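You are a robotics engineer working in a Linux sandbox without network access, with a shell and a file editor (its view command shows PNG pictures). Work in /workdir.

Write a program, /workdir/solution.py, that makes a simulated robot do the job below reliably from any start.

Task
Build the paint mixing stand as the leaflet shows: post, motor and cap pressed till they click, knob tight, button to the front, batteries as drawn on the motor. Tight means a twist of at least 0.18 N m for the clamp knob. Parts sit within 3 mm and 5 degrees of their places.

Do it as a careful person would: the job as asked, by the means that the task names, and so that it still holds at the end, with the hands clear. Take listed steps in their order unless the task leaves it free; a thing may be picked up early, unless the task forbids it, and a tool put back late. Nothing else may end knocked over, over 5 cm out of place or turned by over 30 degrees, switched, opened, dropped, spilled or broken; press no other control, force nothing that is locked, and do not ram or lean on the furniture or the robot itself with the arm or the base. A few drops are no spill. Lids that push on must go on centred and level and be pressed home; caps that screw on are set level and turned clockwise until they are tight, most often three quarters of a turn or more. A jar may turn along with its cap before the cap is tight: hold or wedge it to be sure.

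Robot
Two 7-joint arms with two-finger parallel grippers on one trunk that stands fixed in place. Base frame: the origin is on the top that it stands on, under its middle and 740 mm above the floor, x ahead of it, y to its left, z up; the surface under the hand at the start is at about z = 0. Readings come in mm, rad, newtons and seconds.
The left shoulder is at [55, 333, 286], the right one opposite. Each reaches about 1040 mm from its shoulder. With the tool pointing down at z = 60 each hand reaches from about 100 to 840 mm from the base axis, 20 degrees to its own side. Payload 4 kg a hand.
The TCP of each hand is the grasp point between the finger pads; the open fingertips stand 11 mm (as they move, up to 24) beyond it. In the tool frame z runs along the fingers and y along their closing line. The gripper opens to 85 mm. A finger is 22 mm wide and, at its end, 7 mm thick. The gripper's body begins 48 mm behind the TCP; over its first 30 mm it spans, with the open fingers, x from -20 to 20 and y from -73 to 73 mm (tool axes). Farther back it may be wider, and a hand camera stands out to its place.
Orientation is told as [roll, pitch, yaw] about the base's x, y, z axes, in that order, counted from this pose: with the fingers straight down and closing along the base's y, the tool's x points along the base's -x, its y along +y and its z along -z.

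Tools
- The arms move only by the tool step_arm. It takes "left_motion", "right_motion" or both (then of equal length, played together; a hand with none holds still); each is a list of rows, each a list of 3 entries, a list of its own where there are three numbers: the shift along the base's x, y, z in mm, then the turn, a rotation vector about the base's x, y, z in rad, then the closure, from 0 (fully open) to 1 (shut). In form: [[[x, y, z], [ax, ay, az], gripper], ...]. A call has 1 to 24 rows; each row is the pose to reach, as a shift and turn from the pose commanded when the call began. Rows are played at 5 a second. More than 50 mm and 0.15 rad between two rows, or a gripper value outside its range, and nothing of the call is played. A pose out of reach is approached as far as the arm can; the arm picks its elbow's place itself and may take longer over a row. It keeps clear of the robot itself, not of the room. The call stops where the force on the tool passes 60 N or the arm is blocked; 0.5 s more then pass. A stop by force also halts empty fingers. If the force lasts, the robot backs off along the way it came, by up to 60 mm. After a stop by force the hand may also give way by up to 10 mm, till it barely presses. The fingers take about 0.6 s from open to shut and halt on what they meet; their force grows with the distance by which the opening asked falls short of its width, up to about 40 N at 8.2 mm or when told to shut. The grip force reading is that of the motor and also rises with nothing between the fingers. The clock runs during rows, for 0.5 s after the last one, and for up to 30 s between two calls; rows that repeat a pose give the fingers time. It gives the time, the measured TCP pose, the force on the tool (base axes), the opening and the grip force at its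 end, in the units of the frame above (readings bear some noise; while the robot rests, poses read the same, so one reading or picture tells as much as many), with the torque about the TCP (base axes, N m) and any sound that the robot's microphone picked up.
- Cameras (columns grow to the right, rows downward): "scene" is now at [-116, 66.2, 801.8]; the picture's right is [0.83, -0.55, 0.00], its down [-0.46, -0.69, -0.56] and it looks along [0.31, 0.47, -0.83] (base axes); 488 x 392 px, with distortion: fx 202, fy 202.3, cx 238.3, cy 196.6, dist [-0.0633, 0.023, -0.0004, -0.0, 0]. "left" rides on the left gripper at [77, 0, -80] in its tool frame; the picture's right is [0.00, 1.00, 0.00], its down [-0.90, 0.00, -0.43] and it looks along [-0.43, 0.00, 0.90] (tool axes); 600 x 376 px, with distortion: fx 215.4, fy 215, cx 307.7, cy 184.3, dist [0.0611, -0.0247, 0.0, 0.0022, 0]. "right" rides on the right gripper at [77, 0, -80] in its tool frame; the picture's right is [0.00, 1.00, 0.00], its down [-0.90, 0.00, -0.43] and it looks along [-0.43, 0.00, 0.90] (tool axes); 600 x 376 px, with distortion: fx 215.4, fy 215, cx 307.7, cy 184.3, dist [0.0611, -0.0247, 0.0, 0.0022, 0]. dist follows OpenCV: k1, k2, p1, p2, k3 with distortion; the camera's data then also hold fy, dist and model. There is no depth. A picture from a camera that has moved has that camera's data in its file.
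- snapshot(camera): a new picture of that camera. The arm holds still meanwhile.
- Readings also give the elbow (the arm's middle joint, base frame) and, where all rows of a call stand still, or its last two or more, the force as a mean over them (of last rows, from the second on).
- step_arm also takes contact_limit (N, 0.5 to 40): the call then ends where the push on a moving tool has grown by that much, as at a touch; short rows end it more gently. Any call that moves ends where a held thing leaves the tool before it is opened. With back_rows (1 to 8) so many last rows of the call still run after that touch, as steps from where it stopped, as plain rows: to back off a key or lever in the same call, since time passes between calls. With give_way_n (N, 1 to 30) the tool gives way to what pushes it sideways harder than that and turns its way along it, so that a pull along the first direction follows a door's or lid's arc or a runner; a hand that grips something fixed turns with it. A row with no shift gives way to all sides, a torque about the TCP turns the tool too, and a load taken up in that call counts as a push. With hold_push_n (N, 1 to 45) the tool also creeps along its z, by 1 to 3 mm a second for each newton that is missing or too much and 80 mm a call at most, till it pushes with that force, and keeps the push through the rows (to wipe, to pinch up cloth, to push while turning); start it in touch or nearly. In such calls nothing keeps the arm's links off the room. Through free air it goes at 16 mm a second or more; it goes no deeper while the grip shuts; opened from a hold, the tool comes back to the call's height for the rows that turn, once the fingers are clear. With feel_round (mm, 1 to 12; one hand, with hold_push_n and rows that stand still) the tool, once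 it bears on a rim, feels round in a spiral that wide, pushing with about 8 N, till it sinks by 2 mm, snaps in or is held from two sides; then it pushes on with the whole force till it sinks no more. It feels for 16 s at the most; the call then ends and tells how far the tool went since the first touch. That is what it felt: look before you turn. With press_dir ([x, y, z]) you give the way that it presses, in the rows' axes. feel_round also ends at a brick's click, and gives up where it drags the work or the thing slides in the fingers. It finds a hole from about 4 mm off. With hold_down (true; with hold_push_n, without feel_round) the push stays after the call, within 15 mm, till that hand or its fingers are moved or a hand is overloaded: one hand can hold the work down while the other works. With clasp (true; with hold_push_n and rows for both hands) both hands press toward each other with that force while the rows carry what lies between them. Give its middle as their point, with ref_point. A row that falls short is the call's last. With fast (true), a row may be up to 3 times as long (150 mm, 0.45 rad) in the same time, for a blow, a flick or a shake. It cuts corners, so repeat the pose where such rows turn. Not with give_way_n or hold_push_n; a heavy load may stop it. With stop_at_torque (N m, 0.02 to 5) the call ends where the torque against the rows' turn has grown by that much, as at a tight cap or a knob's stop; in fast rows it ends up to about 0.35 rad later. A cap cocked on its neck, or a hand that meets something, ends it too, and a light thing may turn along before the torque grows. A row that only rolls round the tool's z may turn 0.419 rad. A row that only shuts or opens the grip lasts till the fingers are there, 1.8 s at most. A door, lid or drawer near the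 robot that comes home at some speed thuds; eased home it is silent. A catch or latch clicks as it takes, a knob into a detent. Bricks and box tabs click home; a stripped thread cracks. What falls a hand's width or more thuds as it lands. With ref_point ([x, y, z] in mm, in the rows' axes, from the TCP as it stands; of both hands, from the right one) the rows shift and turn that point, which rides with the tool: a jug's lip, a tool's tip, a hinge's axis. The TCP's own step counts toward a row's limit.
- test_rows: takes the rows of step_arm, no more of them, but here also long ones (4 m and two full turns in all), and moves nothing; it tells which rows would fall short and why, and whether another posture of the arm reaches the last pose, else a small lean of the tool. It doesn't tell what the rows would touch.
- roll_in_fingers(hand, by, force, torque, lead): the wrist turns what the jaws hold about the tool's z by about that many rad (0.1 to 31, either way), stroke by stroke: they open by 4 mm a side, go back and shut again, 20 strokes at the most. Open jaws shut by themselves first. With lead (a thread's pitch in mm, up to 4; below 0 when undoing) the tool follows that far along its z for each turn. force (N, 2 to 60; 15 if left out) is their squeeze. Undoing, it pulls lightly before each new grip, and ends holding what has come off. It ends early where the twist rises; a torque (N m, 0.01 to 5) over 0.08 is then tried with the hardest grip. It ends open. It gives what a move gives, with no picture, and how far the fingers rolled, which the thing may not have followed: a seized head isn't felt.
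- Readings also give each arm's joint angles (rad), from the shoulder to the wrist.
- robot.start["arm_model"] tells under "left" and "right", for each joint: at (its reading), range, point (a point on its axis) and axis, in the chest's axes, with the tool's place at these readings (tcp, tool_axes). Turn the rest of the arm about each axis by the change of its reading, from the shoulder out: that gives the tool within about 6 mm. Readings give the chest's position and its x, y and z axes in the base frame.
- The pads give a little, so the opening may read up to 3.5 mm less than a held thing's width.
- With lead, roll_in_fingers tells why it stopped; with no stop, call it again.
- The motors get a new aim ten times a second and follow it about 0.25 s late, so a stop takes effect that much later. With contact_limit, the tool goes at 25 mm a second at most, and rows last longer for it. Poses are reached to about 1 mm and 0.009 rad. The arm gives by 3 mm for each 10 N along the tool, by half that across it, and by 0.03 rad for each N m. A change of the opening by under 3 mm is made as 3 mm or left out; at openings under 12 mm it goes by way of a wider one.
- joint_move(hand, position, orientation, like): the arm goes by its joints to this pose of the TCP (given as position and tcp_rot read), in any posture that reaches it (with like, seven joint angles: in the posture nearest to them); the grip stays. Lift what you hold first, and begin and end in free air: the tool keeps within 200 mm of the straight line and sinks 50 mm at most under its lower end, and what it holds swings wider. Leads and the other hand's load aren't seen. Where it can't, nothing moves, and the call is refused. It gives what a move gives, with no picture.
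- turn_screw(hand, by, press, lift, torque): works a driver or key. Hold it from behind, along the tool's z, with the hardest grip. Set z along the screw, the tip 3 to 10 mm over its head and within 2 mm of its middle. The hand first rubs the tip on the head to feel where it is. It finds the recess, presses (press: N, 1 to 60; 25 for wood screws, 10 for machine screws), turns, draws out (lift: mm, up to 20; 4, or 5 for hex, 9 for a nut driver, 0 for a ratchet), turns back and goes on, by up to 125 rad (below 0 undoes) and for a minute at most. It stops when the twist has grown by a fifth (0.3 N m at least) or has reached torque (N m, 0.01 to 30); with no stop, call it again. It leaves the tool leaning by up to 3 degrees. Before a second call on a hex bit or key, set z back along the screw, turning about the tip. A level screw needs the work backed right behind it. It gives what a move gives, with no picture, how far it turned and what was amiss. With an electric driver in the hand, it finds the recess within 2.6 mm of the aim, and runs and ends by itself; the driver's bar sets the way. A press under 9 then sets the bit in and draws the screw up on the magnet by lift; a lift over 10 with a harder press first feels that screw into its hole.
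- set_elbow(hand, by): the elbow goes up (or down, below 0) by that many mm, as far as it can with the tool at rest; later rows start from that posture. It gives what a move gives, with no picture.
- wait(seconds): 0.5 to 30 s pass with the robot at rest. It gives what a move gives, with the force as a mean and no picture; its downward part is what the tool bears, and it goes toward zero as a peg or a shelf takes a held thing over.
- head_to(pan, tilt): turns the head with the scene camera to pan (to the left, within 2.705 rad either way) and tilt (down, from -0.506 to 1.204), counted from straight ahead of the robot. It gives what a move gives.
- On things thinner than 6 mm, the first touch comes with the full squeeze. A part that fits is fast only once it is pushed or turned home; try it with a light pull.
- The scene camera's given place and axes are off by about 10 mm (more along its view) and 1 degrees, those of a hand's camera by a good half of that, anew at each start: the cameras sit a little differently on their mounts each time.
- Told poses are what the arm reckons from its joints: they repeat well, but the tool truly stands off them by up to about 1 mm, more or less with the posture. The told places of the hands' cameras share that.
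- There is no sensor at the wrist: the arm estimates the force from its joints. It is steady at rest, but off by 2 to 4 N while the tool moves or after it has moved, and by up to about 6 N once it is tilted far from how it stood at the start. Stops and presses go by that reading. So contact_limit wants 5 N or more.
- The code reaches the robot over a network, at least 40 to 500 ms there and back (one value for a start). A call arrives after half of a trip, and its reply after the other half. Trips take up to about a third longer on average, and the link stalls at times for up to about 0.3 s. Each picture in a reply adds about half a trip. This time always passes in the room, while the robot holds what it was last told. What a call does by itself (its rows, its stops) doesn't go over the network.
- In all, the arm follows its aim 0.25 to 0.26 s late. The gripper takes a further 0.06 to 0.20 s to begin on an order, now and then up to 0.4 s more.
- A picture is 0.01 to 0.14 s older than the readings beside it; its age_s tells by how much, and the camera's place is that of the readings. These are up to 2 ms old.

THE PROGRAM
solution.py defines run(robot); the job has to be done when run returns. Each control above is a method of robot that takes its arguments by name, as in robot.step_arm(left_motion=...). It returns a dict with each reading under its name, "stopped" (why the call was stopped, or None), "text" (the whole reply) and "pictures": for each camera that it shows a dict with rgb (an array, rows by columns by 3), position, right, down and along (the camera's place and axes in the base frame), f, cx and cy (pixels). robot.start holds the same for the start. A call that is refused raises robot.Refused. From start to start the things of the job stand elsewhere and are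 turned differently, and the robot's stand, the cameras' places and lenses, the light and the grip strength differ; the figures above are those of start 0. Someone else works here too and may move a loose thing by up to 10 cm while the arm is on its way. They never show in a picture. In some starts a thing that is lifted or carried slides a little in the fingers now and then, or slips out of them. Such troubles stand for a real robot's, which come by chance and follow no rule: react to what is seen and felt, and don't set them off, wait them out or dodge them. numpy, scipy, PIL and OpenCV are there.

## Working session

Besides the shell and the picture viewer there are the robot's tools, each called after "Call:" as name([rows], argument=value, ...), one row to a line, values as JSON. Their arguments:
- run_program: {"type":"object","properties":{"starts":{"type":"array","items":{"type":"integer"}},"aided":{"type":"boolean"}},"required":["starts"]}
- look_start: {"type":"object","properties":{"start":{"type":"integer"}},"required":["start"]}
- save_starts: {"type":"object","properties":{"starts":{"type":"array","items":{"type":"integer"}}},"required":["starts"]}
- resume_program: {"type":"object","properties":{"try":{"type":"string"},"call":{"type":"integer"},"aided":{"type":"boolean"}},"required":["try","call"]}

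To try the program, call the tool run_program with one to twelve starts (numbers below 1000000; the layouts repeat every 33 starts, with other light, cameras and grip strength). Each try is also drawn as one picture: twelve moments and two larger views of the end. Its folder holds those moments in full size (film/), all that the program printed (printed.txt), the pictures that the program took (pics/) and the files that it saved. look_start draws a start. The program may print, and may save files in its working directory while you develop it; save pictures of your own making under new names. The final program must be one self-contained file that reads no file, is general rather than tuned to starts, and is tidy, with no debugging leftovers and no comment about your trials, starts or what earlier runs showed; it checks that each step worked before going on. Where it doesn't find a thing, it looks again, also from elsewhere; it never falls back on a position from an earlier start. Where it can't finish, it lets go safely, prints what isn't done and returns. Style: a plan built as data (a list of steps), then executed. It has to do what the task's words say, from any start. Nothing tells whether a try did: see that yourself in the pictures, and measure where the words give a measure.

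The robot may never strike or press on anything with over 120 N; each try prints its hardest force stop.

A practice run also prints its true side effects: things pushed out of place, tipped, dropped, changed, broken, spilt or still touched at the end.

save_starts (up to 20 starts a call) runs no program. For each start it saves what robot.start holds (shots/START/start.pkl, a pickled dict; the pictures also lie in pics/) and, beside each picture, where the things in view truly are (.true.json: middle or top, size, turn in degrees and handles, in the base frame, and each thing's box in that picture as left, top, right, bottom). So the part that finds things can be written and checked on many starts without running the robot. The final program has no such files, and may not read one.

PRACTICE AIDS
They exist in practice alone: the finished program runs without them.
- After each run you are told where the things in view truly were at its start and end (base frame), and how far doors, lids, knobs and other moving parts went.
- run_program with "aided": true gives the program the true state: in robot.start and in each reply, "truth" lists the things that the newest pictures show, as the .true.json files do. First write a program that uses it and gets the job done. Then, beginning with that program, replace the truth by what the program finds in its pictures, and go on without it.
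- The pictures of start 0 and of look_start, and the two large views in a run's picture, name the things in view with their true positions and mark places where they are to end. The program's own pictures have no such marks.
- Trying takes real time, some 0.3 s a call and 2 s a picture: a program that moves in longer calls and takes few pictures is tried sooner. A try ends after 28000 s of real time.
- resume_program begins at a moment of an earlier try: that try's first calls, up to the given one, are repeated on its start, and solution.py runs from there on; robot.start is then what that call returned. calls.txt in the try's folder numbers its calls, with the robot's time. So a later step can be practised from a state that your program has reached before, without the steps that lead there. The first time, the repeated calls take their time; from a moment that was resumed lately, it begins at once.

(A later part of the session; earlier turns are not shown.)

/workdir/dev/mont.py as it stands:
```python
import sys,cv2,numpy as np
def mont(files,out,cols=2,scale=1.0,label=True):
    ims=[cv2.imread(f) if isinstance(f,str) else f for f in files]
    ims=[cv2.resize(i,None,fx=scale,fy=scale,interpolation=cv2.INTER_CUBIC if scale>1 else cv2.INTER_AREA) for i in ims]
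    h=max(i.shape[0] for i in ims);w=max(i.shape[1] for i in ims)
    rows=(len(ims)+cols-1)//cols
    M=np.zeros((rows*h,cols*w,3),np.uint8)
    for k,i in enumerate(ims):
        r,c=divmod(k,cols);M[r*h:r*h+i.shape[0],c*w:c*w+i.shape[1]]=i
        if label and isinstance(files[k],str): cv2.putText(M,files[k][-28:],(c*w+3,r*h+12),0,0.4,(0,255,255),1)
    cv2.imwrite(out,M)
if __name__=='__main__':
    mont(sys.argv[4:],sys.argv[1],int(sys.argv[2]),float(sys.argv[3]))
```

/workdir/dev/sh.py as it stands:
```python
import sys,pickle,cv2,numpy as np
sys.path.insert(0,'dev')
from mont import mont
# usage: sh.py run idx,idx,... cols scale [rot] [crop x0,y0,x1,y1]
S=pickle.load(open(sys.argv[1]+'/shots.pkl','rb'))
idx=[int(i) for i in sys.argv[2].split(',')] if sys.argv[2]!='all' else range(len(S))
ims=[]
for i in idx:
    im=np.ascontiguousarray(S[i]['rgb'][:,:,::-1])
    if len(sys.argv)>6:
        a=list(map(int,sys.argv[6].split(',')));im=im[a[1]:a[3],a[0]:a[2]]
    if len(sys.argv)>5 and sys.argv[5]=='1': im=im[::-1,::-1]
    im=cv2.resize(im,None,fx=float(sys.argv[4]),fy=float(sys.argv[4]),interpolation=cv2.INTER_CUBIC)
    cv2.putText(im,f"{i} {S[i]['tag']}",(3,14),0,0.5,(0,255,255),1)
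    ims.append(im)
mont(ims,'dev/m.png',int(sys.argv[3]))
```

View /workdir/start0/pics/000_scene.png

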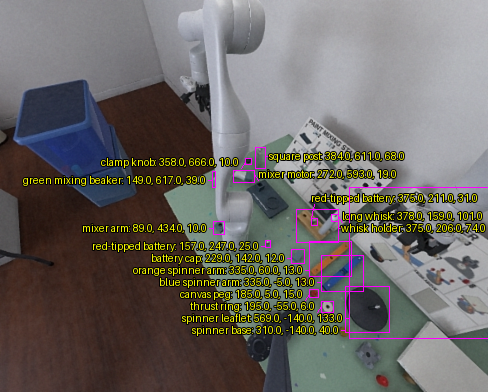

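```bash
cd /workdir && head -60 dev/list.txt && cat shots/1/pics/000_scene.true.json | head -c 2500; ls runs runs/010_start1 2>/dev/null | head -50; python dev/maps.py
```

```text
0 [206.8, 781.2, 277.0] [376.2, 3.4, 295.9] [0.0, 0.0, 0.0] [0.0, 0.0, 0.0] [0.984, 0.976] [-0.0, 0.2, 285.8] [('scene', (392, 488), 202.0), ('right', (376, 600), 215.4), ('left', (376, 600), 215.4)]
1 [421.2, 185.0, 350.4] [429.3, -163.6, 307.9] [0.002, 0.004, 0.0] [0.0, 0.002, 0.0] [0.267, 1.079] [-0.0, 0.1, 285.8] [('scene', (392, 488), 235.0), ('right', (376, 600), 215.4), ('left', (376, 600), 215.4)]
2 [419.9, 187.0, 336.9] [430.2, -163.5, 328.1] [0.0, 0.002, 0.002] [0.0, 0.0, -0.002] [0.309, 1.201] [-0.1, 0.1, 285.8] [('scene', (392, 488), 227.4), ('right', (376, 600), 215.4), ('left', (376, 600), 215.4)]
3 [497.6, 218.6, 284.0] [442.6, -124.8, 306.2] [0.0, 0.0, 0.0] [0.0, 0.0, -0.002] [0.12, 1.176] [0.0, -0.2, 285.6] [('scene', (392, 488), 249.9), ('right', (376, 600), 215.4), ('left', (376, 600), 215.4)]
4 [443.2, 443.4, 350.4] [376.5, 6.9, 356.4] [0.0, 0.0, 0.0] [0.005, -0.002, -0.002] [0.449, 1.014] [-0.0, 0.0, 285.9] [('scene', (392, 488), 269.8), ('right', (376, 600), 215.4), ('left', (376, 600), 215.4)]
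5 [62.4, 676.6, 359.7] [375.9, 6.0, 300.6] [0.0, 0.0, 0.0] [0.002, 0.002, -0.002] [0.942, 1.007] [0.1, 0.0, 285.9] [('scene', (392, 488), 247.6), ('right', (376, 600), 215.4), ('left', (376, 600), 215.4)]
6 [499.8, 378.2, 326.5] [369.5, -72.9, 376.7] [0.0, -0.002, -0.002] [0.002, 0.0, -0.006] [0.251, 1.201] [0.1, -0.1, 285.8] [('scene', (392, 488), 246.6), ('right', (376, 600), 215.4), ('left', (376, 600), 215.4)]
7 [494.5, 225.3, 287.8] [443.0, -123.7, 290.6] [0.0, 0.0, 0.002] [0.0, 0.0, 0.0] [0.148, 1.201] [0.0, -0.1, 285.9] [('scene', (392, 488), 217.6), ('right', (376, 600), 215.4), ('left', (376, 600), 215.4)]
8 [436.9, 608.3, 305.2] [374.7, 34.6, 364.3] [0.0, 0.002, 0.001] [0.002, 0.002, -0.002] [0.686, 0.991] [0.2, -0.2, 285.7] [('scene', (392, 488), 256.1), ('right', (376, 600), 215.4), ('left', (376, 600), 215.4)]
9 [406.7, 214.5, 279.8] [490.8, -234.7, 304.9] [0.0, 0.0, 0.0] [0.002, -0.002, -0.005] [0.239, 1.161] [0.1, -0.1, 285.8] [('scene', (392, 488), 221.9), ('right', (376, 600), 215.4), ('left', (376, 600), 215.4)]
10 [494.3, 328.0, 296.8] [434.4, -151.8, 329.4] [-0.002, -0.002, 0.002] [0.0, -0.001, 0.0] [0.405, 1.201] [-0.2, 0.1, 285.8] [('scene', (392, 488), 221.0), ('right', (376, 600), 215.4), ('left', (376, 600), 215.4)]
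11 [167.5, 662.9, 385.9] [375.6, 22.7, 345.3] [0.0, 0.0, 0.0] [0.0, 0.0, -0.002] [0.668, 1.045] [-0.1, 0.0, 285.9] [('scene', (392, 488), 249.2), ('right', (376, 600), 215.4), ('left', (376, 600), 215.4)]
12 [396.7, 232.6, 356.6] [446.1, -109.1, 299.5] [0.0, 0.0, 0.0] [-0.003, 0.0, -0.001] [0.414, 1.159] [0.0, -0.1, 285.9] [('scene', (392, 488), 260.9), ('right', (376, 600), 215.4), ('left', (376, 600), 215.4)]
13 [427.3, 169.9, 286.2] [488.9, -237.3, 322.9] [0.0, 0.0, -0.002] [0.0, -0.002, -0.002] [0.349, 1.117] [-0.1, -0.0, 285.7] [('scene', (392, 488), 213.3), ('right', (376, 600), 215.4), ('left', (376, 600), 215.4)]
14 [425.8, 338.1, 355.5] [449.1, -97.8, 316.2] [0.0, -0.002, -0.001] [0.0, 0.0, 0.0] [0.237, 1.047] [0.0, 0.1, 285.7] [('scene', (392, 488), 250.8), ('right', (376, 600), 215.4), ('left', (376, 600), 215.4)]
15 [491.3, 357.5, 354.1] [455.1, -63.2, 281.0] [0.004, 0.0, -0.002] [0.0, 0.0, 0.0] [0.272, 1.136] [0.0, -0.1, 285.7] [('scene', (392, 488), 199.8), ('right', (376, 600), 215.4), ('left', (376, 600), 215.4)]
16 [410.2, 208.0, 298.4] [501.1, -209.4, 293.7] [0.002, -0.002, -0.002] [0.0, 0.0, 0.0] [-0.031, 1.201] [0.1, -0.0, 285.9] [('scene', (392, 488), 234.5), ('right', (376, 600), 215.4), ('left', (376, 600), 215.4)]
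17 [392.7, 480.5, 352.3] [453.5, 76.3, 332.2] [0.0, 0.0, 0.0] [0.004, -0.002, 0.002] [0.693, 1.138] [0.1, 0.1, 285.7] [('scene', (392, 488), 243.0), ('right', (376, 600), 215.4), ('left', (376, 600), 215.4)]
18 [207.9, 781.4, 288.1] [373.6, 47.8, 255.9] [0.0, 0.0, -0.002] [0.0, 0.0, -0.002] [0.901, 0.981] [-0.1, 0.1, 285.7] [('scene', (392, 488), 215.0), ('right', (376, 600), 215.4), ('left', (376, 600), 215.4)]
19 [420.8, 185.6, 370.3] [433.3, -153.8, 298.8] [0.0, 0.001, 0.0] [0.0, 0.0, 0.0] [0.408, 1.052] [0.0, 0.0, 285.9] [('scene', (392, 488), 236.4), ('right', (376, 600), 215.4), ('left', (376, 600), 215.4)]
20 [488.7, 561.7, 311.3] [368.9, 73.2, 344.7] [0.0, 0.0, 0.0] [0.002, 0.0, -0.001] [0.791, 0.995] [-0.0, 0.0, 285.9] [('scene', (392, 488), 267.2), ('right', (376, 600), 215.4), ('left', (376, 600), 215.4)]
21 [520.3, 332.7, 278.1] [436.8, -143.9, 293.2] [0.002, -0.002, -0.002] [0.002, -0.002, 0.0] [0.033, 1.145] [0.0, 0.1, 285.8] [('scene', (392, 488), 200.2), ('right', (376, 600), 215.4), ('left', (376, 600), 215.4)]
22 [389.9, 243.4, 376.5] [359.0, -113.5, 357.8] [0.002, 0.002, 0.0] [0.0, 0.0, -0.002] [0.066, 1.147] [0.2, 0.3, 286.0] [('scene', (392, 488), 271.6), ('right', (376, 600), 215.4), ('left', (376, 600), 215.4)]
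23 [411.6, 205.7, 305.3] [424.5, -177.1, 343.5] [0.002, 0.0, 0.002] [0.0, 0.0, 0.0] [0.115, 1.197] [-0.1, 0.1, 286.0] [('scene', (392, 488), 271.3), ('right', (376, 600), 215.4), ('left', (376, 600), 215.4)]
24 [469.3, 274.1, 318.5] [367.9, -76.3, 339.7] [-0.002, 0.0, -0.002] [0.0, 0.0, 0.0] [0.353, 1.016] [-0.1, 0.1, 285.7] [('scene', (392, 488), 265.8), ('right', (376, 600), 215.4), ('left', (376, 600), 215.4)]
25 [451.2, 302.7, 306.4] [369.3, -70.5, 349.0] [0.004, -0.002, 0.0] [0.0, 0.002, -0.003] [0.19, 1.154] [-0.2, -0.0, 285.7] [('scene', (392, 488), 243.1), ('right', (376, 600), 215.4), ('left', (376, 600), 215.4)]
26 [409.3, 209.0, 355.2] [353.6, -128.9, 377.0] [-0.002, 0.0, 0.0] [-0.002, 0.0, 0.002] [0.185, 1.136] [0.2, -0.1, 285.8] [('scene', (392, 488), 207.4), ('right', (376, 600), 215.4), ('left', (376, 600), 215.4)]
27 [458.5, 427.8, 372.1] [375.9, 2.8, 325.9] [0.0, 0.0, 0.0] [0.0, 0.002, -0.002] [0.709, 1.105] [0.1, 0.2, 285.7] [('scene', (392, 488), 199.3), ('right', (376, 600), 215.4), ('left', (376, 600), 215.4)]
28 [476.1, 262.6, 289.3] [434.7, -148.8, 333.7] [0.002, 0.0, 0.0] [0.0, 0.0, 0.0] [0.237, 1.014] [-0.2, -0.1, 285.7] [('scene', (392, 488), 247.8), ('right', (376, 600), 215.4), ('left', (376, 600), 215.4)]
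29 [414.7, 198.2, 370.5] [431.8, -157.9, 318.2] [0.0, 0.0, 0.0] [0.0, 0.0, -0.002] [0.075, 1.152] [-0.0, -0.2, 285.8] [('scene', (392, 488), 257.6), ('right', (376, 600), 215.4), ('left', (376, 600), 215.4)]
30 [415.5, 196.6, 320.1] [447.6, -103.4, 323.8] [0.0, 0.0, 0.0] [-0.002, 0.002, 0.0] [0.131, 1.168] [0.1, -0.1, 285.7] [('scene', (392, 488), 227.7), ('right', (376, 600), 215.4), ('left', (376, 600), 215.4)]
31 [169.1, 662.4, 378.3] [370.1, 68.0, 373.3] [0.0, 0.0, 0.0] [0.002, 0.0, 0.0] [0.81, 1.134] [-0.0, 0.1, 285.7] [('scene', (392, 488), 219.4), ('right', (376, 600), 215.4), ('left', (376, 600), 215.4)]
32 [406.8, 633.0, 325.2] [375.5, 23.6, 331.8] [0.0, 0.0, 0.0] [0.001, -0.001, 0.0] [0.621, 1.136] [0.0, 0.1, 285.9] [('scene', (392, 488), 211.8), ('right', (376, 600), 215.4), ('left', (376, 600), 215.4)]
green mixing beaker 33
    0 [149.0, 617.0, 39.0] [59.0, 58.0, 78.0] 14.0 0 [0.0, 78.0] {}
    1 [119.0, -166.0, 39.0] [59.0, 58.0, 78.0] -75.0 0 [0.0, 78.0] {}
    2 [188.0, -34.0, 39.0] [59.0, 58.0, 78.0] -20.0 0 [0.0, 78.0] {}
    3 [245.0, -24.0, 39.0] [59.0, 58.0, 78.0] -10.0 0 [0.0, 78.0] {}
    4 [92.0, 137.0, 39.0] [59.0, 58.0, 78.0] 30.0 0 [0.0, 78.0] {}
    5 [181.0, 312.0, 39.0] [59.0, 58.0, 78.0] 70.0 0 [0.0, 78.0] {}
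    6 [402.0, 132.0, 39.0] [59.0, 58.0, 78.0] -5.0 0 [0.0, 78.0] {}
    7 [121.0, -37.0, 39.0] [59.0, 58.0, 78.0] -116.0 0 [0.0, 78.0] {}
    8 [410.0, 264.0, 39.0] [59.0, 58.0, 78.0] 77.0 0 [0.0, 78.0] {}
    9 [398.0, 14.0, 39.0] [59.0, 58.0, 78.0] 6.0 0 [0.0, 78.0] {}
    10 [412.0, 134.0, 39.0] [59.0, 58.0, 78.0] -134.0 0 [0.0, 78.0] {}
    11 [171.0, 318.0, 39.0] [59.0, 58.0, 78.0] -107.0 0 [0.0, 78.0] {}
    12 [369.0, -16.0, 39.0] [59.0, 58.0, 78.0] 163.0 0 [0.0, 78.0] {}
    13 [104.0, -79.0, 39.0] [59.0, 58.0, 78.0] 2.0 0 [0.0, 78.0] {}
    14 [157.0, 62.0, 39.0] [59.0, 58.0, 78.0] 171.0 0 [0.0, 78.0] {}
    15 [143.0, -2.0, 39.0] [59.0, 58.0, 78.0] 120.0 0 [0.0, 78.0] {}
    16 [109.0, -175.0, 39.0] [59.0, 58.0, 78.0] -30.0 0 [0.0, 78.0] {}
    17 [14.0, 152.0, 39.0] [59.0, 58.0, 78.0] -30.0 0 [0.0, 78.0] {}
    18 [186.0, 271.0, 39.0] [59.0, 58.0, 78.0] 157.0 0 [0.0, 78.0] {}
    19 [117.0, 52.0, 39.0] [59.0, 58.0, 78.0] 165.0 0 [0.0, 78.0] {}
    20 [402.0, 406.0, 39.0] [59.0, 58.0, 78.0] -90.0 0 [0.0, 78.0] {}
    21 [160.0, 37.0, 39.0] [59.0, 58.0, 78.0] -59.0 0 [0.0, 78.0] {}
    22 [400.0, 130.0, 39.0] [59.0, 58.0, 78.0] 86.0 0 [0.0, 78.0] {}
    23 [44.0, -100.0, 39.0] [59.0, 58.0, 78.0] 83.0 0 [0.0, 78.0] {}
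    24 [158.0, -35.0, 39.0] [59.0, 58.0, 78.0] -139.0 0 [0.0, 78.0] {}
    25 [216.0, -38.0, 39.0] [59.0, 58.0, 78.0] 25.0 0 [0.0, 78.0] {}
{"time_s": 0.0, "things": [{"name": "green mixing beaker", "centre": [119.0, -166.0, 39.0], "size": [59.0, 58.0, 78.0], "yaw": -75.0, "tilt": 0, "foot_top_z": [0.0, 78.0], "box": [305, 253, 329, 276]}, {"name": "mixer arm", "centre": [168.0, 220.0, 10.0], "size": [141.0, 42.0, 20.0], "yaw": 103.0, "tilt": 0, "foot_top_z": [0.0, 20.0], "box": [185, 218, 226, 232]}, {"name": "long whisk", "centre": [369.0, -117.0, 101.0], "size": [23.0, 23.0, 142.0], "yaw": -103.0, "tilt": 0, "foot_top_z": [30.0, 172.0], "box": [315, 173, 324, 182]}, {"name": "red-tipped battery", "centre": [213.0, 9.0, 25.0], "size": [14.0, 14.0, 50.0], "yaw": -68.0, "tilt": 0, "foot_top_z": [0.0, 50.0], "box": [264, 222, 270, 231]}, {"name": "red-tipped battery", "centre": [381.0, -67.0, 31.0], "size": [14.0, 14.0, 50.0], "yaw": -103.0, "tilt": 180, "foot_top_z": [6.0, 56.0], "box": [294, 185, 300, 192]}, {"name": "square post", "centre": [389.0, 273.0, 68.0], "size": [32.0, 32.0, 136.0], "yaw": -64.0, "tilt": 0, "foot_top_z": [0.0, 136.0], "box": [204, 151, 215, 175]}, {"name": "clamp knob", "centre": [313.0, 354.0, 10.0], "size": [30.0, 30.0, 19.0], "yaw": -98.0, "tilt": 0, "foot_top_z": [0.0, 19.0], "box": [182, 179, 190, 186]}, {"name": "mixer motor", "centre": [287.0, 283.0, 19.0], "size": [42.0, 38.0, 102.0], "yaw": -33.0, "tilt": 99, "foot_top_z": [-8.0, 45.0], "box": [188, 178, 212, 204]}, {"name": "battery cap", "centre": [233.0, -60.0, 12.0], "size": [42.0, 26.0, 24.0], "yaw": 40.0, "tilt": 0, "foot_top_z": [0.0, 25.0], "box": [280, 220, 294, 235]}, {"name": "whisk holder", "centre": [379.0, -71.0, 74.0], "size": [140.0, 60.0, 148.0], "yaw": -103.0, "tilt":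 0, "foot_top_z": [0.0, 148.0], "box": [277, 175, 324, 209]}, {"name": "mixer leaflet", "centre": [554.0, 115.0, 133.0], "size": [420.0, 193.0, 265.0], "yaw": -94.0, "tilt": 0, "foot_top_z": [0.0, 265.0], "box": [206, 76, 331, 181]}, {"name": "orange spinner arm", "centre": [335.0, -240.0, 13.0], "size": [208.0, 24.0, 26.0], "yaw": 0.0, "tilt": 0, "foot_top_z": [0.0, 26.0], "box": [334, 189, 346, 243]}, {"name": "blue spinner arm", "centre": [335.0, -305.0, 13.0], "size": [208.0, 24.0, 26.0], "yaw": 0.0, "tilt": 0, "foot_top_z": [0.0, 26.0], "box": [353, 192, 364, 247]}, {"name": "mixer stand base", "centre": [295.0, 124.0, 24.0], "size": [185.0, 112.0, 48.0], "yaw": -90.0, "tilt": 0, "foot_top_z": [0.0, 48.0], "box": [213, 182, 268, 220]}, {"name": "spinner leaflet", "centre": [569.0, -440.0, 133.0], "size": [420.0, 193.0, 265runs:
003_start1
004_start1
005_start1
006_start1
007_start1
008_start1
009_start1
010_start1
011_start1

runs/010_start1:
calls.txt
film
film.png
pics
printed.txt
shots.pkl
solution.py
```

View /workdir/dev/m.png

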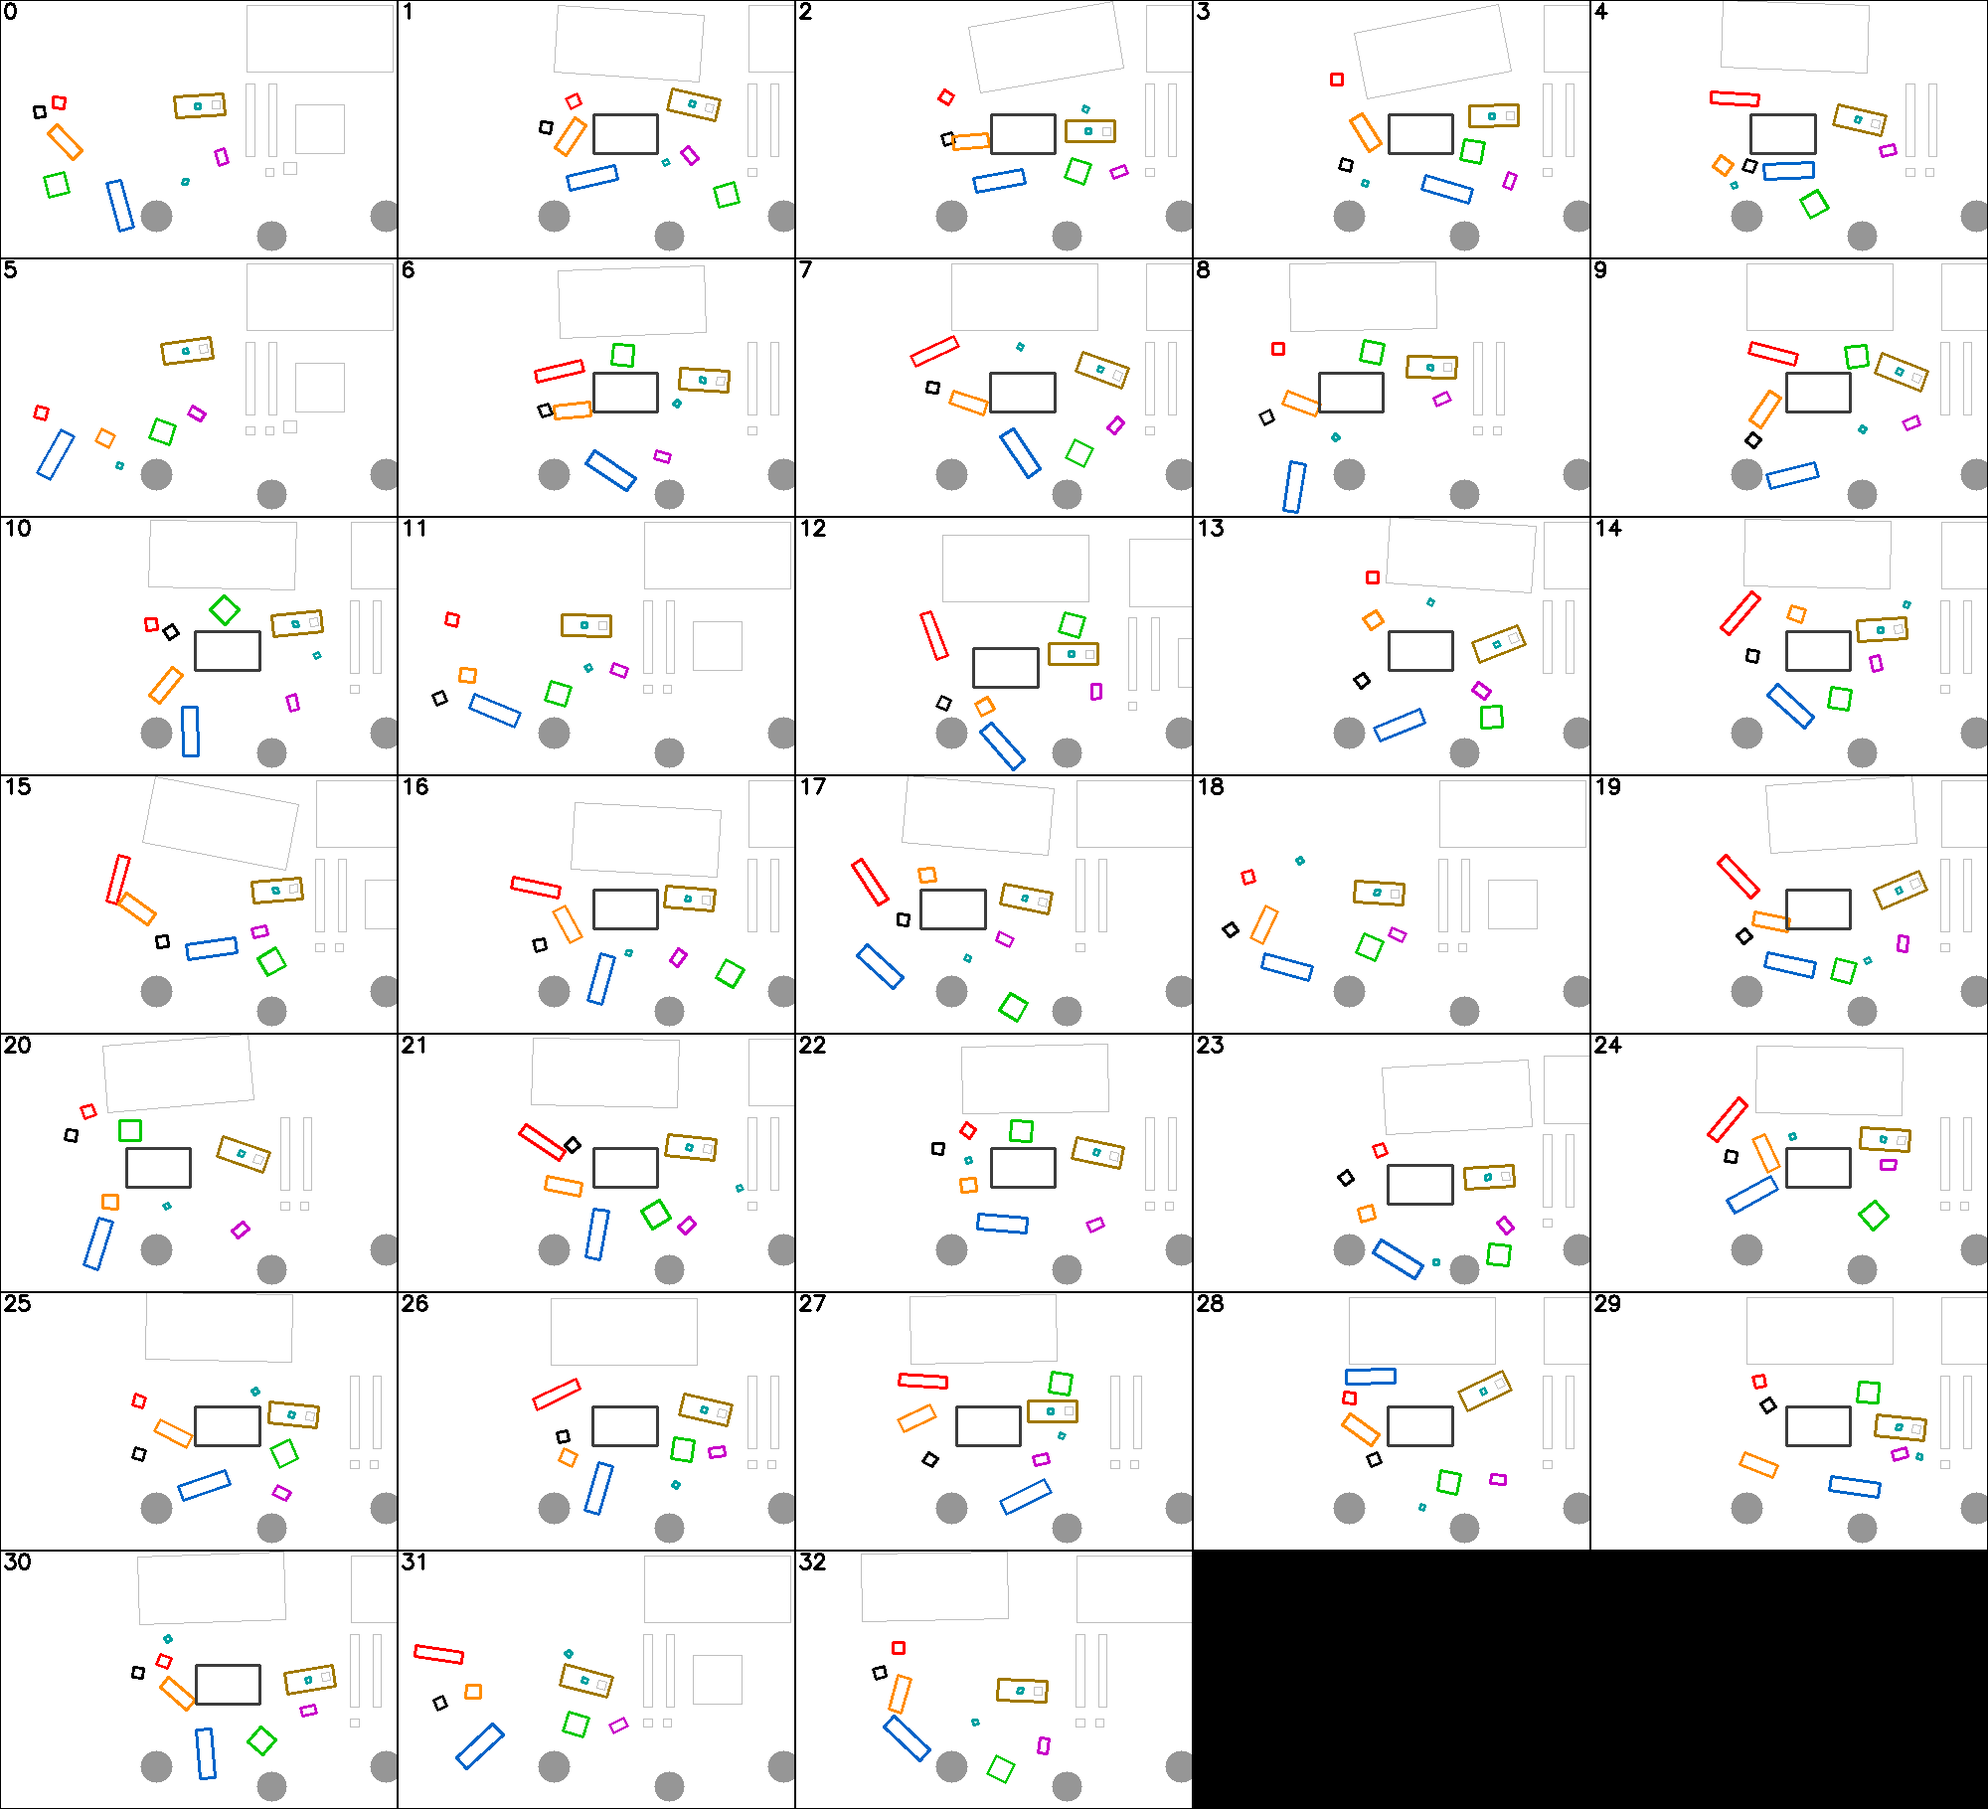

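```bash
cd /workdir && cat dev/f2.py dev/off.py dev/mont.py; ls runs/005_start1/pics | head; ls runs/005_start1/pics | wc -l; head -20 runs/005_start1/calls.txt | cut -c1-200; sed -n '/square post/,/^clamp/p' dev/list.txt | head -12;  sed -n '/mixer motor/,/^battery/p' dev/list.txt | head -8; grep -E '^[a-z]' dev/list.txt
```

```text
exec(open('dev/off.py').read())
V=baviews('dev/ba_004_start1.pkl')
ims=[]
def run(build,d,fixed,T,idx,n=3,sig=[2,2,.01,.01,.01,1],**k):
    print(build.__name__);vs=[V[i] for i in idx]
    d,P,Ts=fitdims(build,d,[k for k in d if k not in fixed],T,vs,sig,**k)
    ims.extend([draw(v,[(build(**d),T)],size=310) for v,T in list(zip(vs,Ts))[:n]])
def post(w,f0,f1,fw,bw,b1,c,sd,top):
    return Shape().loft([rectangle(w,w,0),rectangle(w,w,f0),rectangle(fw,fw,f0),rectangle(fw,fw,f1),rectangle(bw,bw,f1),rectangle(bw,bw,b1-c),rectangle(bw-2*c,bw-2*c,b1)],'steel').loft([circle(sd,b1,sides=12),circle(sd,top,sides=12)],'steel',False)
run(post,dict(w=20,f0=109,f1=112,fw=32,bw=14,b1=125,c=1.5,sd=6,top=136),[],shift(389,273)@turn(Z,-64),(20,19,18,17,2,5,11,43),4)
def knob(d0,d1,z1,z2,d2,top):
    return Shape().loft([circle(d0,0,sides=6),circle(d0,z1,sides=6),circle(d1,z1,sides=6),circle(d1,z2,sides=6),circle(d2,top,sides=6)],'black')
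run(knob,dict(d0=24,d1=30,z1=4,z2=17,d2=27,top=19),[],shift(313,354)@turn(Z,-98),(21,22,17,13,12,19),2,sig=[2,2,.01,.01,.01,10])
def cap(L,W,h): return Shape().loft([rectangle(L,W,0),rectangle(L,W,h)],'slate')
run(cap,dict(L=42,W=26,h=24.5),[],shift(233,-60)@turn(Z,40),(24,23,25,26,28,29,32),2)
def bat(d,r,h): return Shape().loft([circle(d,0,sides=16),circle(d,r,sides=16),circle(d,h,sides=16)],['teal','red'])
run(bat,dict(d=14,r=35,h=49),[],shift(213,9),(28,29,0,1,6,27),3)
def beaker(d0,d1,h,di): return Shape().loft([circle(d0,0),circle(d1,h),circle(di,h),circle(d0-3,3)],'green',top=False,plain=(3,))
run(beaker,dict(d0=48,d1=58,h=78,di=55),[],shift(119,-166),(31,30,32),2,reaches=(8,5,3,2))
def holder(L,W,h,tx,td,tz,hd,hz,bx,bz,ex,ed):
    s=Shape().loft([rectangle(L,W,0),rectangle(L,W,h)],'wood').outline(circle(ed,h,ex),Z)
    s.loft([circle(td,h,tx),circle(td,tz,tx)],'pale',False).loft([circle(hd,tz,tx),circle(hd,hz,tx)],'white',False)
    return s.loft([circle(14,h,bx),circle(14,bz,bx)],'teal',False)
run(holder,dict(L=140,W=60,h=24,tx=48,td=28,tz=148,hd=23,hz=162,bx=-4,bz=56,ex=-44,ed=16),[],shift(379,-71)@turn(Z,-103),(36,34,35,33,5,4),4,reaches=(6,4,3,2))
mont(ims,'dev/m.png',6)
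import sys,pickle,glob,json,time
sys.path[:0]=['dev']
from mont import mont
for f in sorted(glob.glob('/workdir/src/[a-y]_*.py')):
    exec(compile(open(f).read(),f,'exec'))
np.set_printoptions(suppress=True,linewidth=200,precision=2)
def baviews(name):
    S=pickle.load(open(name,'rb'));V=[]
    for s in S:
        v=View(s,pose(s['pc'],s['Rc']),s['hand'],pose(s['tcp'],s['R']),s.get('width',85.1));v.tag=s['tag']
        g=s['rgb'].max(2);m=np.zeros(g.shape,np.uint8);m[215:]=g[215:]<60
        m=cv2.morphologyEx(m,cv2.MORPH_CLOSE,np.ones((15,15)));v.blocked=cv2.dilate(m,np.ones((7,7)))>0
        V.append(v)
    return V
def draw(view,items,k=4,pad=15,box=None,gain=1.4,lines=True,size=None):
    pts=[];
    for shape,T in items:
        m=mark_edges(view,shape,T,2,spacing=2.5)
        if m is not None:
            uv=view.project(apply(T,m.points))[0];pts.append((uv,match(m,uv,0.8)[1]))
    if not pts and box is None: return np.zeros((10,10,3),np.uint8)
    if box is None:
        a=np.concatenate([p[0] for p in pts]);box=[*np.maximum(a.min(0)-pad,0).astype(int),*(a.max(0)+pad).astype(int)]
    im=view.rgb[box[1]:box[3],box[0]:box[2],::-1]
    if size: k=min(size/im.shape[0],size/im.shape[1])
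    im=np.clip(255*(im/255.)**(1/gain),0,255).astype(np.uint8)
    im=cv2.resize(im,None,fx=k,fy=k,interpolation=cv2.INTER_CUBIC)
    if lines:
      for uv,t in pts:
        for p,q in zip((uv-box[:2]+0.5)*k-0.5,t): cv2.circle(im,(int(p[0]*16),int(p[1]*16)),14,(0,255,255) if q>0.4 else (0,0,255),-1,cv2.LINE_AA,4)
    im=np.ascontiguousarray(im[::-1,::-1]);cv2.putText(im,getattr(view,'tag',''),(2,12),0,0.4,(255,255,255),1)
    return im
def fitdims(build,dims,free,T,views,sigma,reaches=(5,3,2,2),vs=0.25,per_view=None):
    """joint fit of dims, pose and small per-view shifts. per_view: list of base poses for each view"""
    dims=dict(dims);nf=len(free);nv=len(views)
    x=np.zeros(nf+6+3*nv);sc=np.r_[[5]*nf,sigma[:3],np.radians(sigma[3:]),[vs]*(3*nv)];d0=dict(dims)
    def dd(x): return {**d0,**{k:d0[k]+x[i] for i,k in enumerate(free)}}
    def TT(x,j): return shift(*x[nf+6+3*j:nf+9+3*j])@(per_view[j] if per_view else np.eye(4))@T@nudge(x[nf:nf+6])
    for reach in reaches:
        sh=build(**dd(x));M=[mark_edges(v,sh,TT(x,j),reach) for j,v in enumerate(views)]
        dE=[(build(**dd(x+np.eye(len(x))[i]*1e-3)).ends-sh.ends)/1e-3 for i in range(nf)];xl=x.copy()
        for spread in np.geomspace(0.7*reach,0.3*reach,5):
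            H=np.diag(1/sc**2);g=-x/sc**2;sup=cnt=0
            for j,(v,m) in enumerate(zip(views,M)):
                if m is None: continue
                def f(x):
                    E=sh.ends[m.edge]+sum((x[i]-xl[i])*dE[i][m.edge] for i in range(nf))
                    return v.pixels(apply(inverse(v.camera)@TT(x,j),E[:,0]+m.along[:,None]*(E[:,1]-E[:,0])))
                uv=f(x);off,tr=match(m,uv,spread);J=np.zeros((len(uv),len(x)))
                for i in list(range(nf+6))+[nf+6+3*j+k for k in range(3)]:
                    d=np.zeros(len(x));d[i]=1e-4;J[:,i]=np.einsum('ij,ij->i',f(x+d)-uv,m.normal)/1e-4
                w=m.weight*tr/0.25;H+=J.T@(J*w[:,None]);g+=J.T@(w*off);sup+=m.weight@match(m,uv,0.8)[1];cnt+=m.weight.sum()
            x=x+np.linalg.solve(H,g)
    s=np.sqrt(np.diag(np.linalg.inv(H)))
    print(' '.join(f'{k}={dd(x)[k]:.2f}({s[i]:.2f})' for i,k in enumerate(free)),'support %.2f'%(sup/cnt))
    P=T@nudge(x[nf:nf+6]);print('  pose',P[:3,3],'yaw %.2f lean %.2f'%(heading(P),lean(P)))
    return dd(x),P,[TT(x,j) for j in range(nv)]
import sys,cv2,numpy as np
def mont(files,out,cols=2,scale=1.0,label=True):
    ims=[cv2.imread(f) if isinstance(f,str) else f for f in files]
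    ims=[cv2.resize(i,None,fx=scale,fy=scale,interpolation=cv2.INTER_CUBIC if scale>1 else cv2.INTER_AREA) for i in ims]
    h=max(i.shape[0] for i in ims);w=max(i.shape[1] for i in ims)
    rows=(len(ims)+cols-1)//cols
    M=np.zeros((rows*h,cols*w,3),np.uint8)
    for k,i in enumerate(ims):
        r,c=divmod(k,cols);M[r*h:r*h+i.shape[0],c*w:c*w+i.shape[1]]=i
        if label and isinstance(files[k],str): cv2.putText(M,files[k][-28:],(c*w+3,r*h+12),0,0.4,(0,255,255),1)
    cv2.imwrite(out,M)
if __name__=='__main__':
    mont(sys.argv[4:],sys.argv[1],int(sys.argv[2]),float(sys.argv[3]))
000_left.json
000_left.png
000_right.json
000_right.png
000_scene.json
000_scene.png
024_left.json
024_left.png
026_left.json
026_left.png
30
1 5.3 s joint_move
2 6.3 s step_arm
3 7.4 s step_arm
4 8.4 s step_arm
5 9.4 s step_arm
6 10.4 s step_arm
7 11.5 s step_arm
8 12.5 s step_arm
9 13.6 s step_arm
10 14.6 s step_arm
11 15.7 s step_arm
12 16.8 s step_arm
13 17.8 s step_arm
14 18.8 s step_arm
15 21.6 s wait
16 24.3 s joint_move
17 26.1 s step_arm
18 27.3 s step_arm
19 27.7 s snapshot
20 29.3 s step_arm
square post 33
    0 [384.0, 611.0, 68.0] [32.0, 32.0, 136.0] -93.0 0 [0.0, 136.0] {}
    1 [389.0, 273.0, 68.0] [32.0, 32.0, 136.0] -64.0 0 [0.0, 136.0] {}
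    2 [400.0, 345.0, 68.0] [32.0, 32.0, 136.0] -122.0 0 [0.0, 136.0] {}
    3 [452.0, 366.0, 68.0] [32.0, 32.0, 136.0] -90.0 0 [0.0, 136.0] {}
    4 [396.0, 365.0, 14.0] [32.0, 32.0, 136.0] -94.0 87 [-6.0, 34.0] {}
    5 [236.0, 661.0, 68.0] [32.0, 32.0, 136.0] -106.0 0 [0.0, 136.0] {}
    6 [355.0, 315.0, 14.0] [32.0, 32.0, 136.0] 103.0 87 [-6.0, 34.0] {}
    7 [413.0, 379.0, 13.0] [32.0, 32.0, 136.0] 115.0 86 [-7.0, 34.0] {}
    8 [420.0, 534.0, 68.0] [32.0, 32.0, 136.0] -89.0 0 [0.0, 136.0] {}
    9 [406.0, 255.0, 14.0] [32.0, 32.0, 136.0] -105.0 87 [-6.0, 34.0] {}
    10 [371.0, 345.0, 68.0] [32.0, 32.0, 136.0] -86.0 0 [0.0, 136.0] {}
mixer motor 33
    0 [272.0, 593.0, 19.0] [42.0, 38.0, 102.0] 44.0 99 [-8.0, 45.0] {}
    1 [287.0, 283.0, 19.0] [42.0, 38.0, 102.0] -33.0 99 [-8.0, 45.0] {}
    2 [273.0, 275.0, 19.0] [42.0, 38.0, 102.0] 95.0 99 [-8.0, 45.0] {}
    3 [299.0, 283.0, 19.0] [42.0, 38.0, 102.0] -148.0 99 [-8.0, 45.0] {}
    4 [204.0, 398.0, 51.0] [42.0, 38.0, 102.0] -127.0 0 [0.0, 102.0] {}
    5 [163.0, 478.0, 51.0] [42.0, 38.0, 102.0] -118.0 0 [0.0, 102.0] {}
    6 [242.0, 277.0, 19.0] [42.0, 38.0, 102.0] -84.0 99 [-8.0, 45.0] {}
green mixing beaker 33
mixer arm 33
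long whisk 33
red-tipped battery 64
square post 33
clamp knob 32
mixer motor 33
battery cap 33
blue spinner arm 33
orange spinner arm 33
spinner leaflet 24
spinner base 10
whisk holder 33
canvas peg 44
thrust ring 2
mixer leaflet 28
mixer stand base 26
```

```bash
cd /workdir && python dev/sh.py runs/004_start1 all 5 0.66 1 && python - <<'E'
import pickle
for r in ('004','005','007','008','010','011'):
    try:
        S=pickle.load(open(f'runs/{r}_start1/shots.pkl','rb'));print(r,[(i,s['tag']) for i,s in enumerate(S)])
    except Exception as e: print(r,e)
E
```

```text
004 [(0, 'base 0 0 0'), (1, 'base 0 25 0'), (2, 'base 0 0 90'), (3, 'base 0 0 -90'), (4, 'base 0 -20 0'), (5, 'base 0 0 45'), (6, 'base 0 0 -45'), (7, 'arm 0 0 0'), (8, 'arm 0 25 0'), (9, 'arm 0 0 -90'), (10, 'arm 0 0 -135'), (11, 'arm 0 0 90'), (12, 'motor 0 25 0'), (13, 'motor 0 0 -90'), (14, 'motor 0 0 -45'), (15, 'motor 0 0 45'), (16, 'motor 0 0 90'), (17, 'post 0 25 0'), (18, 'post 0 0 -60'), (19, 'post 0 0 60'), (20, 'post 0 -20 0'), (21, 'knob 0 25 0'), (22, 'knob 0 0 60'), (23, 'cap 0 25 0'), (24, 'cap 0 0 0'), (25, 'cap 0 0 90'), (26, 'cap 0 0 45'), (27, 'bat 0 25 0'), (28, 'bat 0 0 0'), (29, 'bat 0 0 90'), (30, 'beaker 0 25 0'), (31, 'beaker 0 0 90'), (32, 'beaker 0 0 170'), (33, 'holder 0 25 0'), (34, 'holder 0 0 0'), (35, 'holder 0 0 90'), (36, 'holder 0 -25 0')]
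005 [(0, 'own 85'), (1, 'own 70'), (2, 'own 50'), (3, 'own 30'), (4, 'own 15'), (5, 'own 0'), (6, 'own 85'), (7, 'own 70'), (8, 'own 50'), (9, 'own 30'), (10, 'own 15'), (11, 'own 0')]
007 [(0, 'gripper -90'), (1, 'gripper 180'), (2, 'gripper 90'), (3, 'gripper 135'), (4, 'gripper 180'), (5, 'gripper w42'), (6, 'gripper w14'), (7, 'cap before'), (8, 'cap gripped'), (9, 'cap held'), (10, 'cap -90 0'), (11, 'cap 180 0'), (12, 'cap -90 -60'), (13, 'bat before'), (14, 'bat gripped'), (15, 'bat held'), (16, 'bat -90 0'), (17, 'bat 180 0'), (18, 'bat -90 -60'), (19, 'knob before'), (20, 'knob gripped'), (21, 'knob held'), (22, 'knob -90 0'), (23, 'knob -90 -60'), (24, 'knob -90 -85'), (25, 'post before'), (26, 'post gripped'), (27, 'post held'), (28, 'post -90 -10'), (29, 'post -135 -10'), (30, 'post -90 -60')]
008 [(0, 'post gripped'), (1, 'post over'), (2, 'post in'), (3, 'beaker gripped'), (4, 'beaker over'), (5, 'arm gripped'), (6, 'arm over'), (7, 'arm on'), (8, 'arm in'), (9, 'knob gripped'), (10, 'knob over'), (11, 'knob on'), (12, 'knob in')]
010 [(0, 'turned')]
011 []
```

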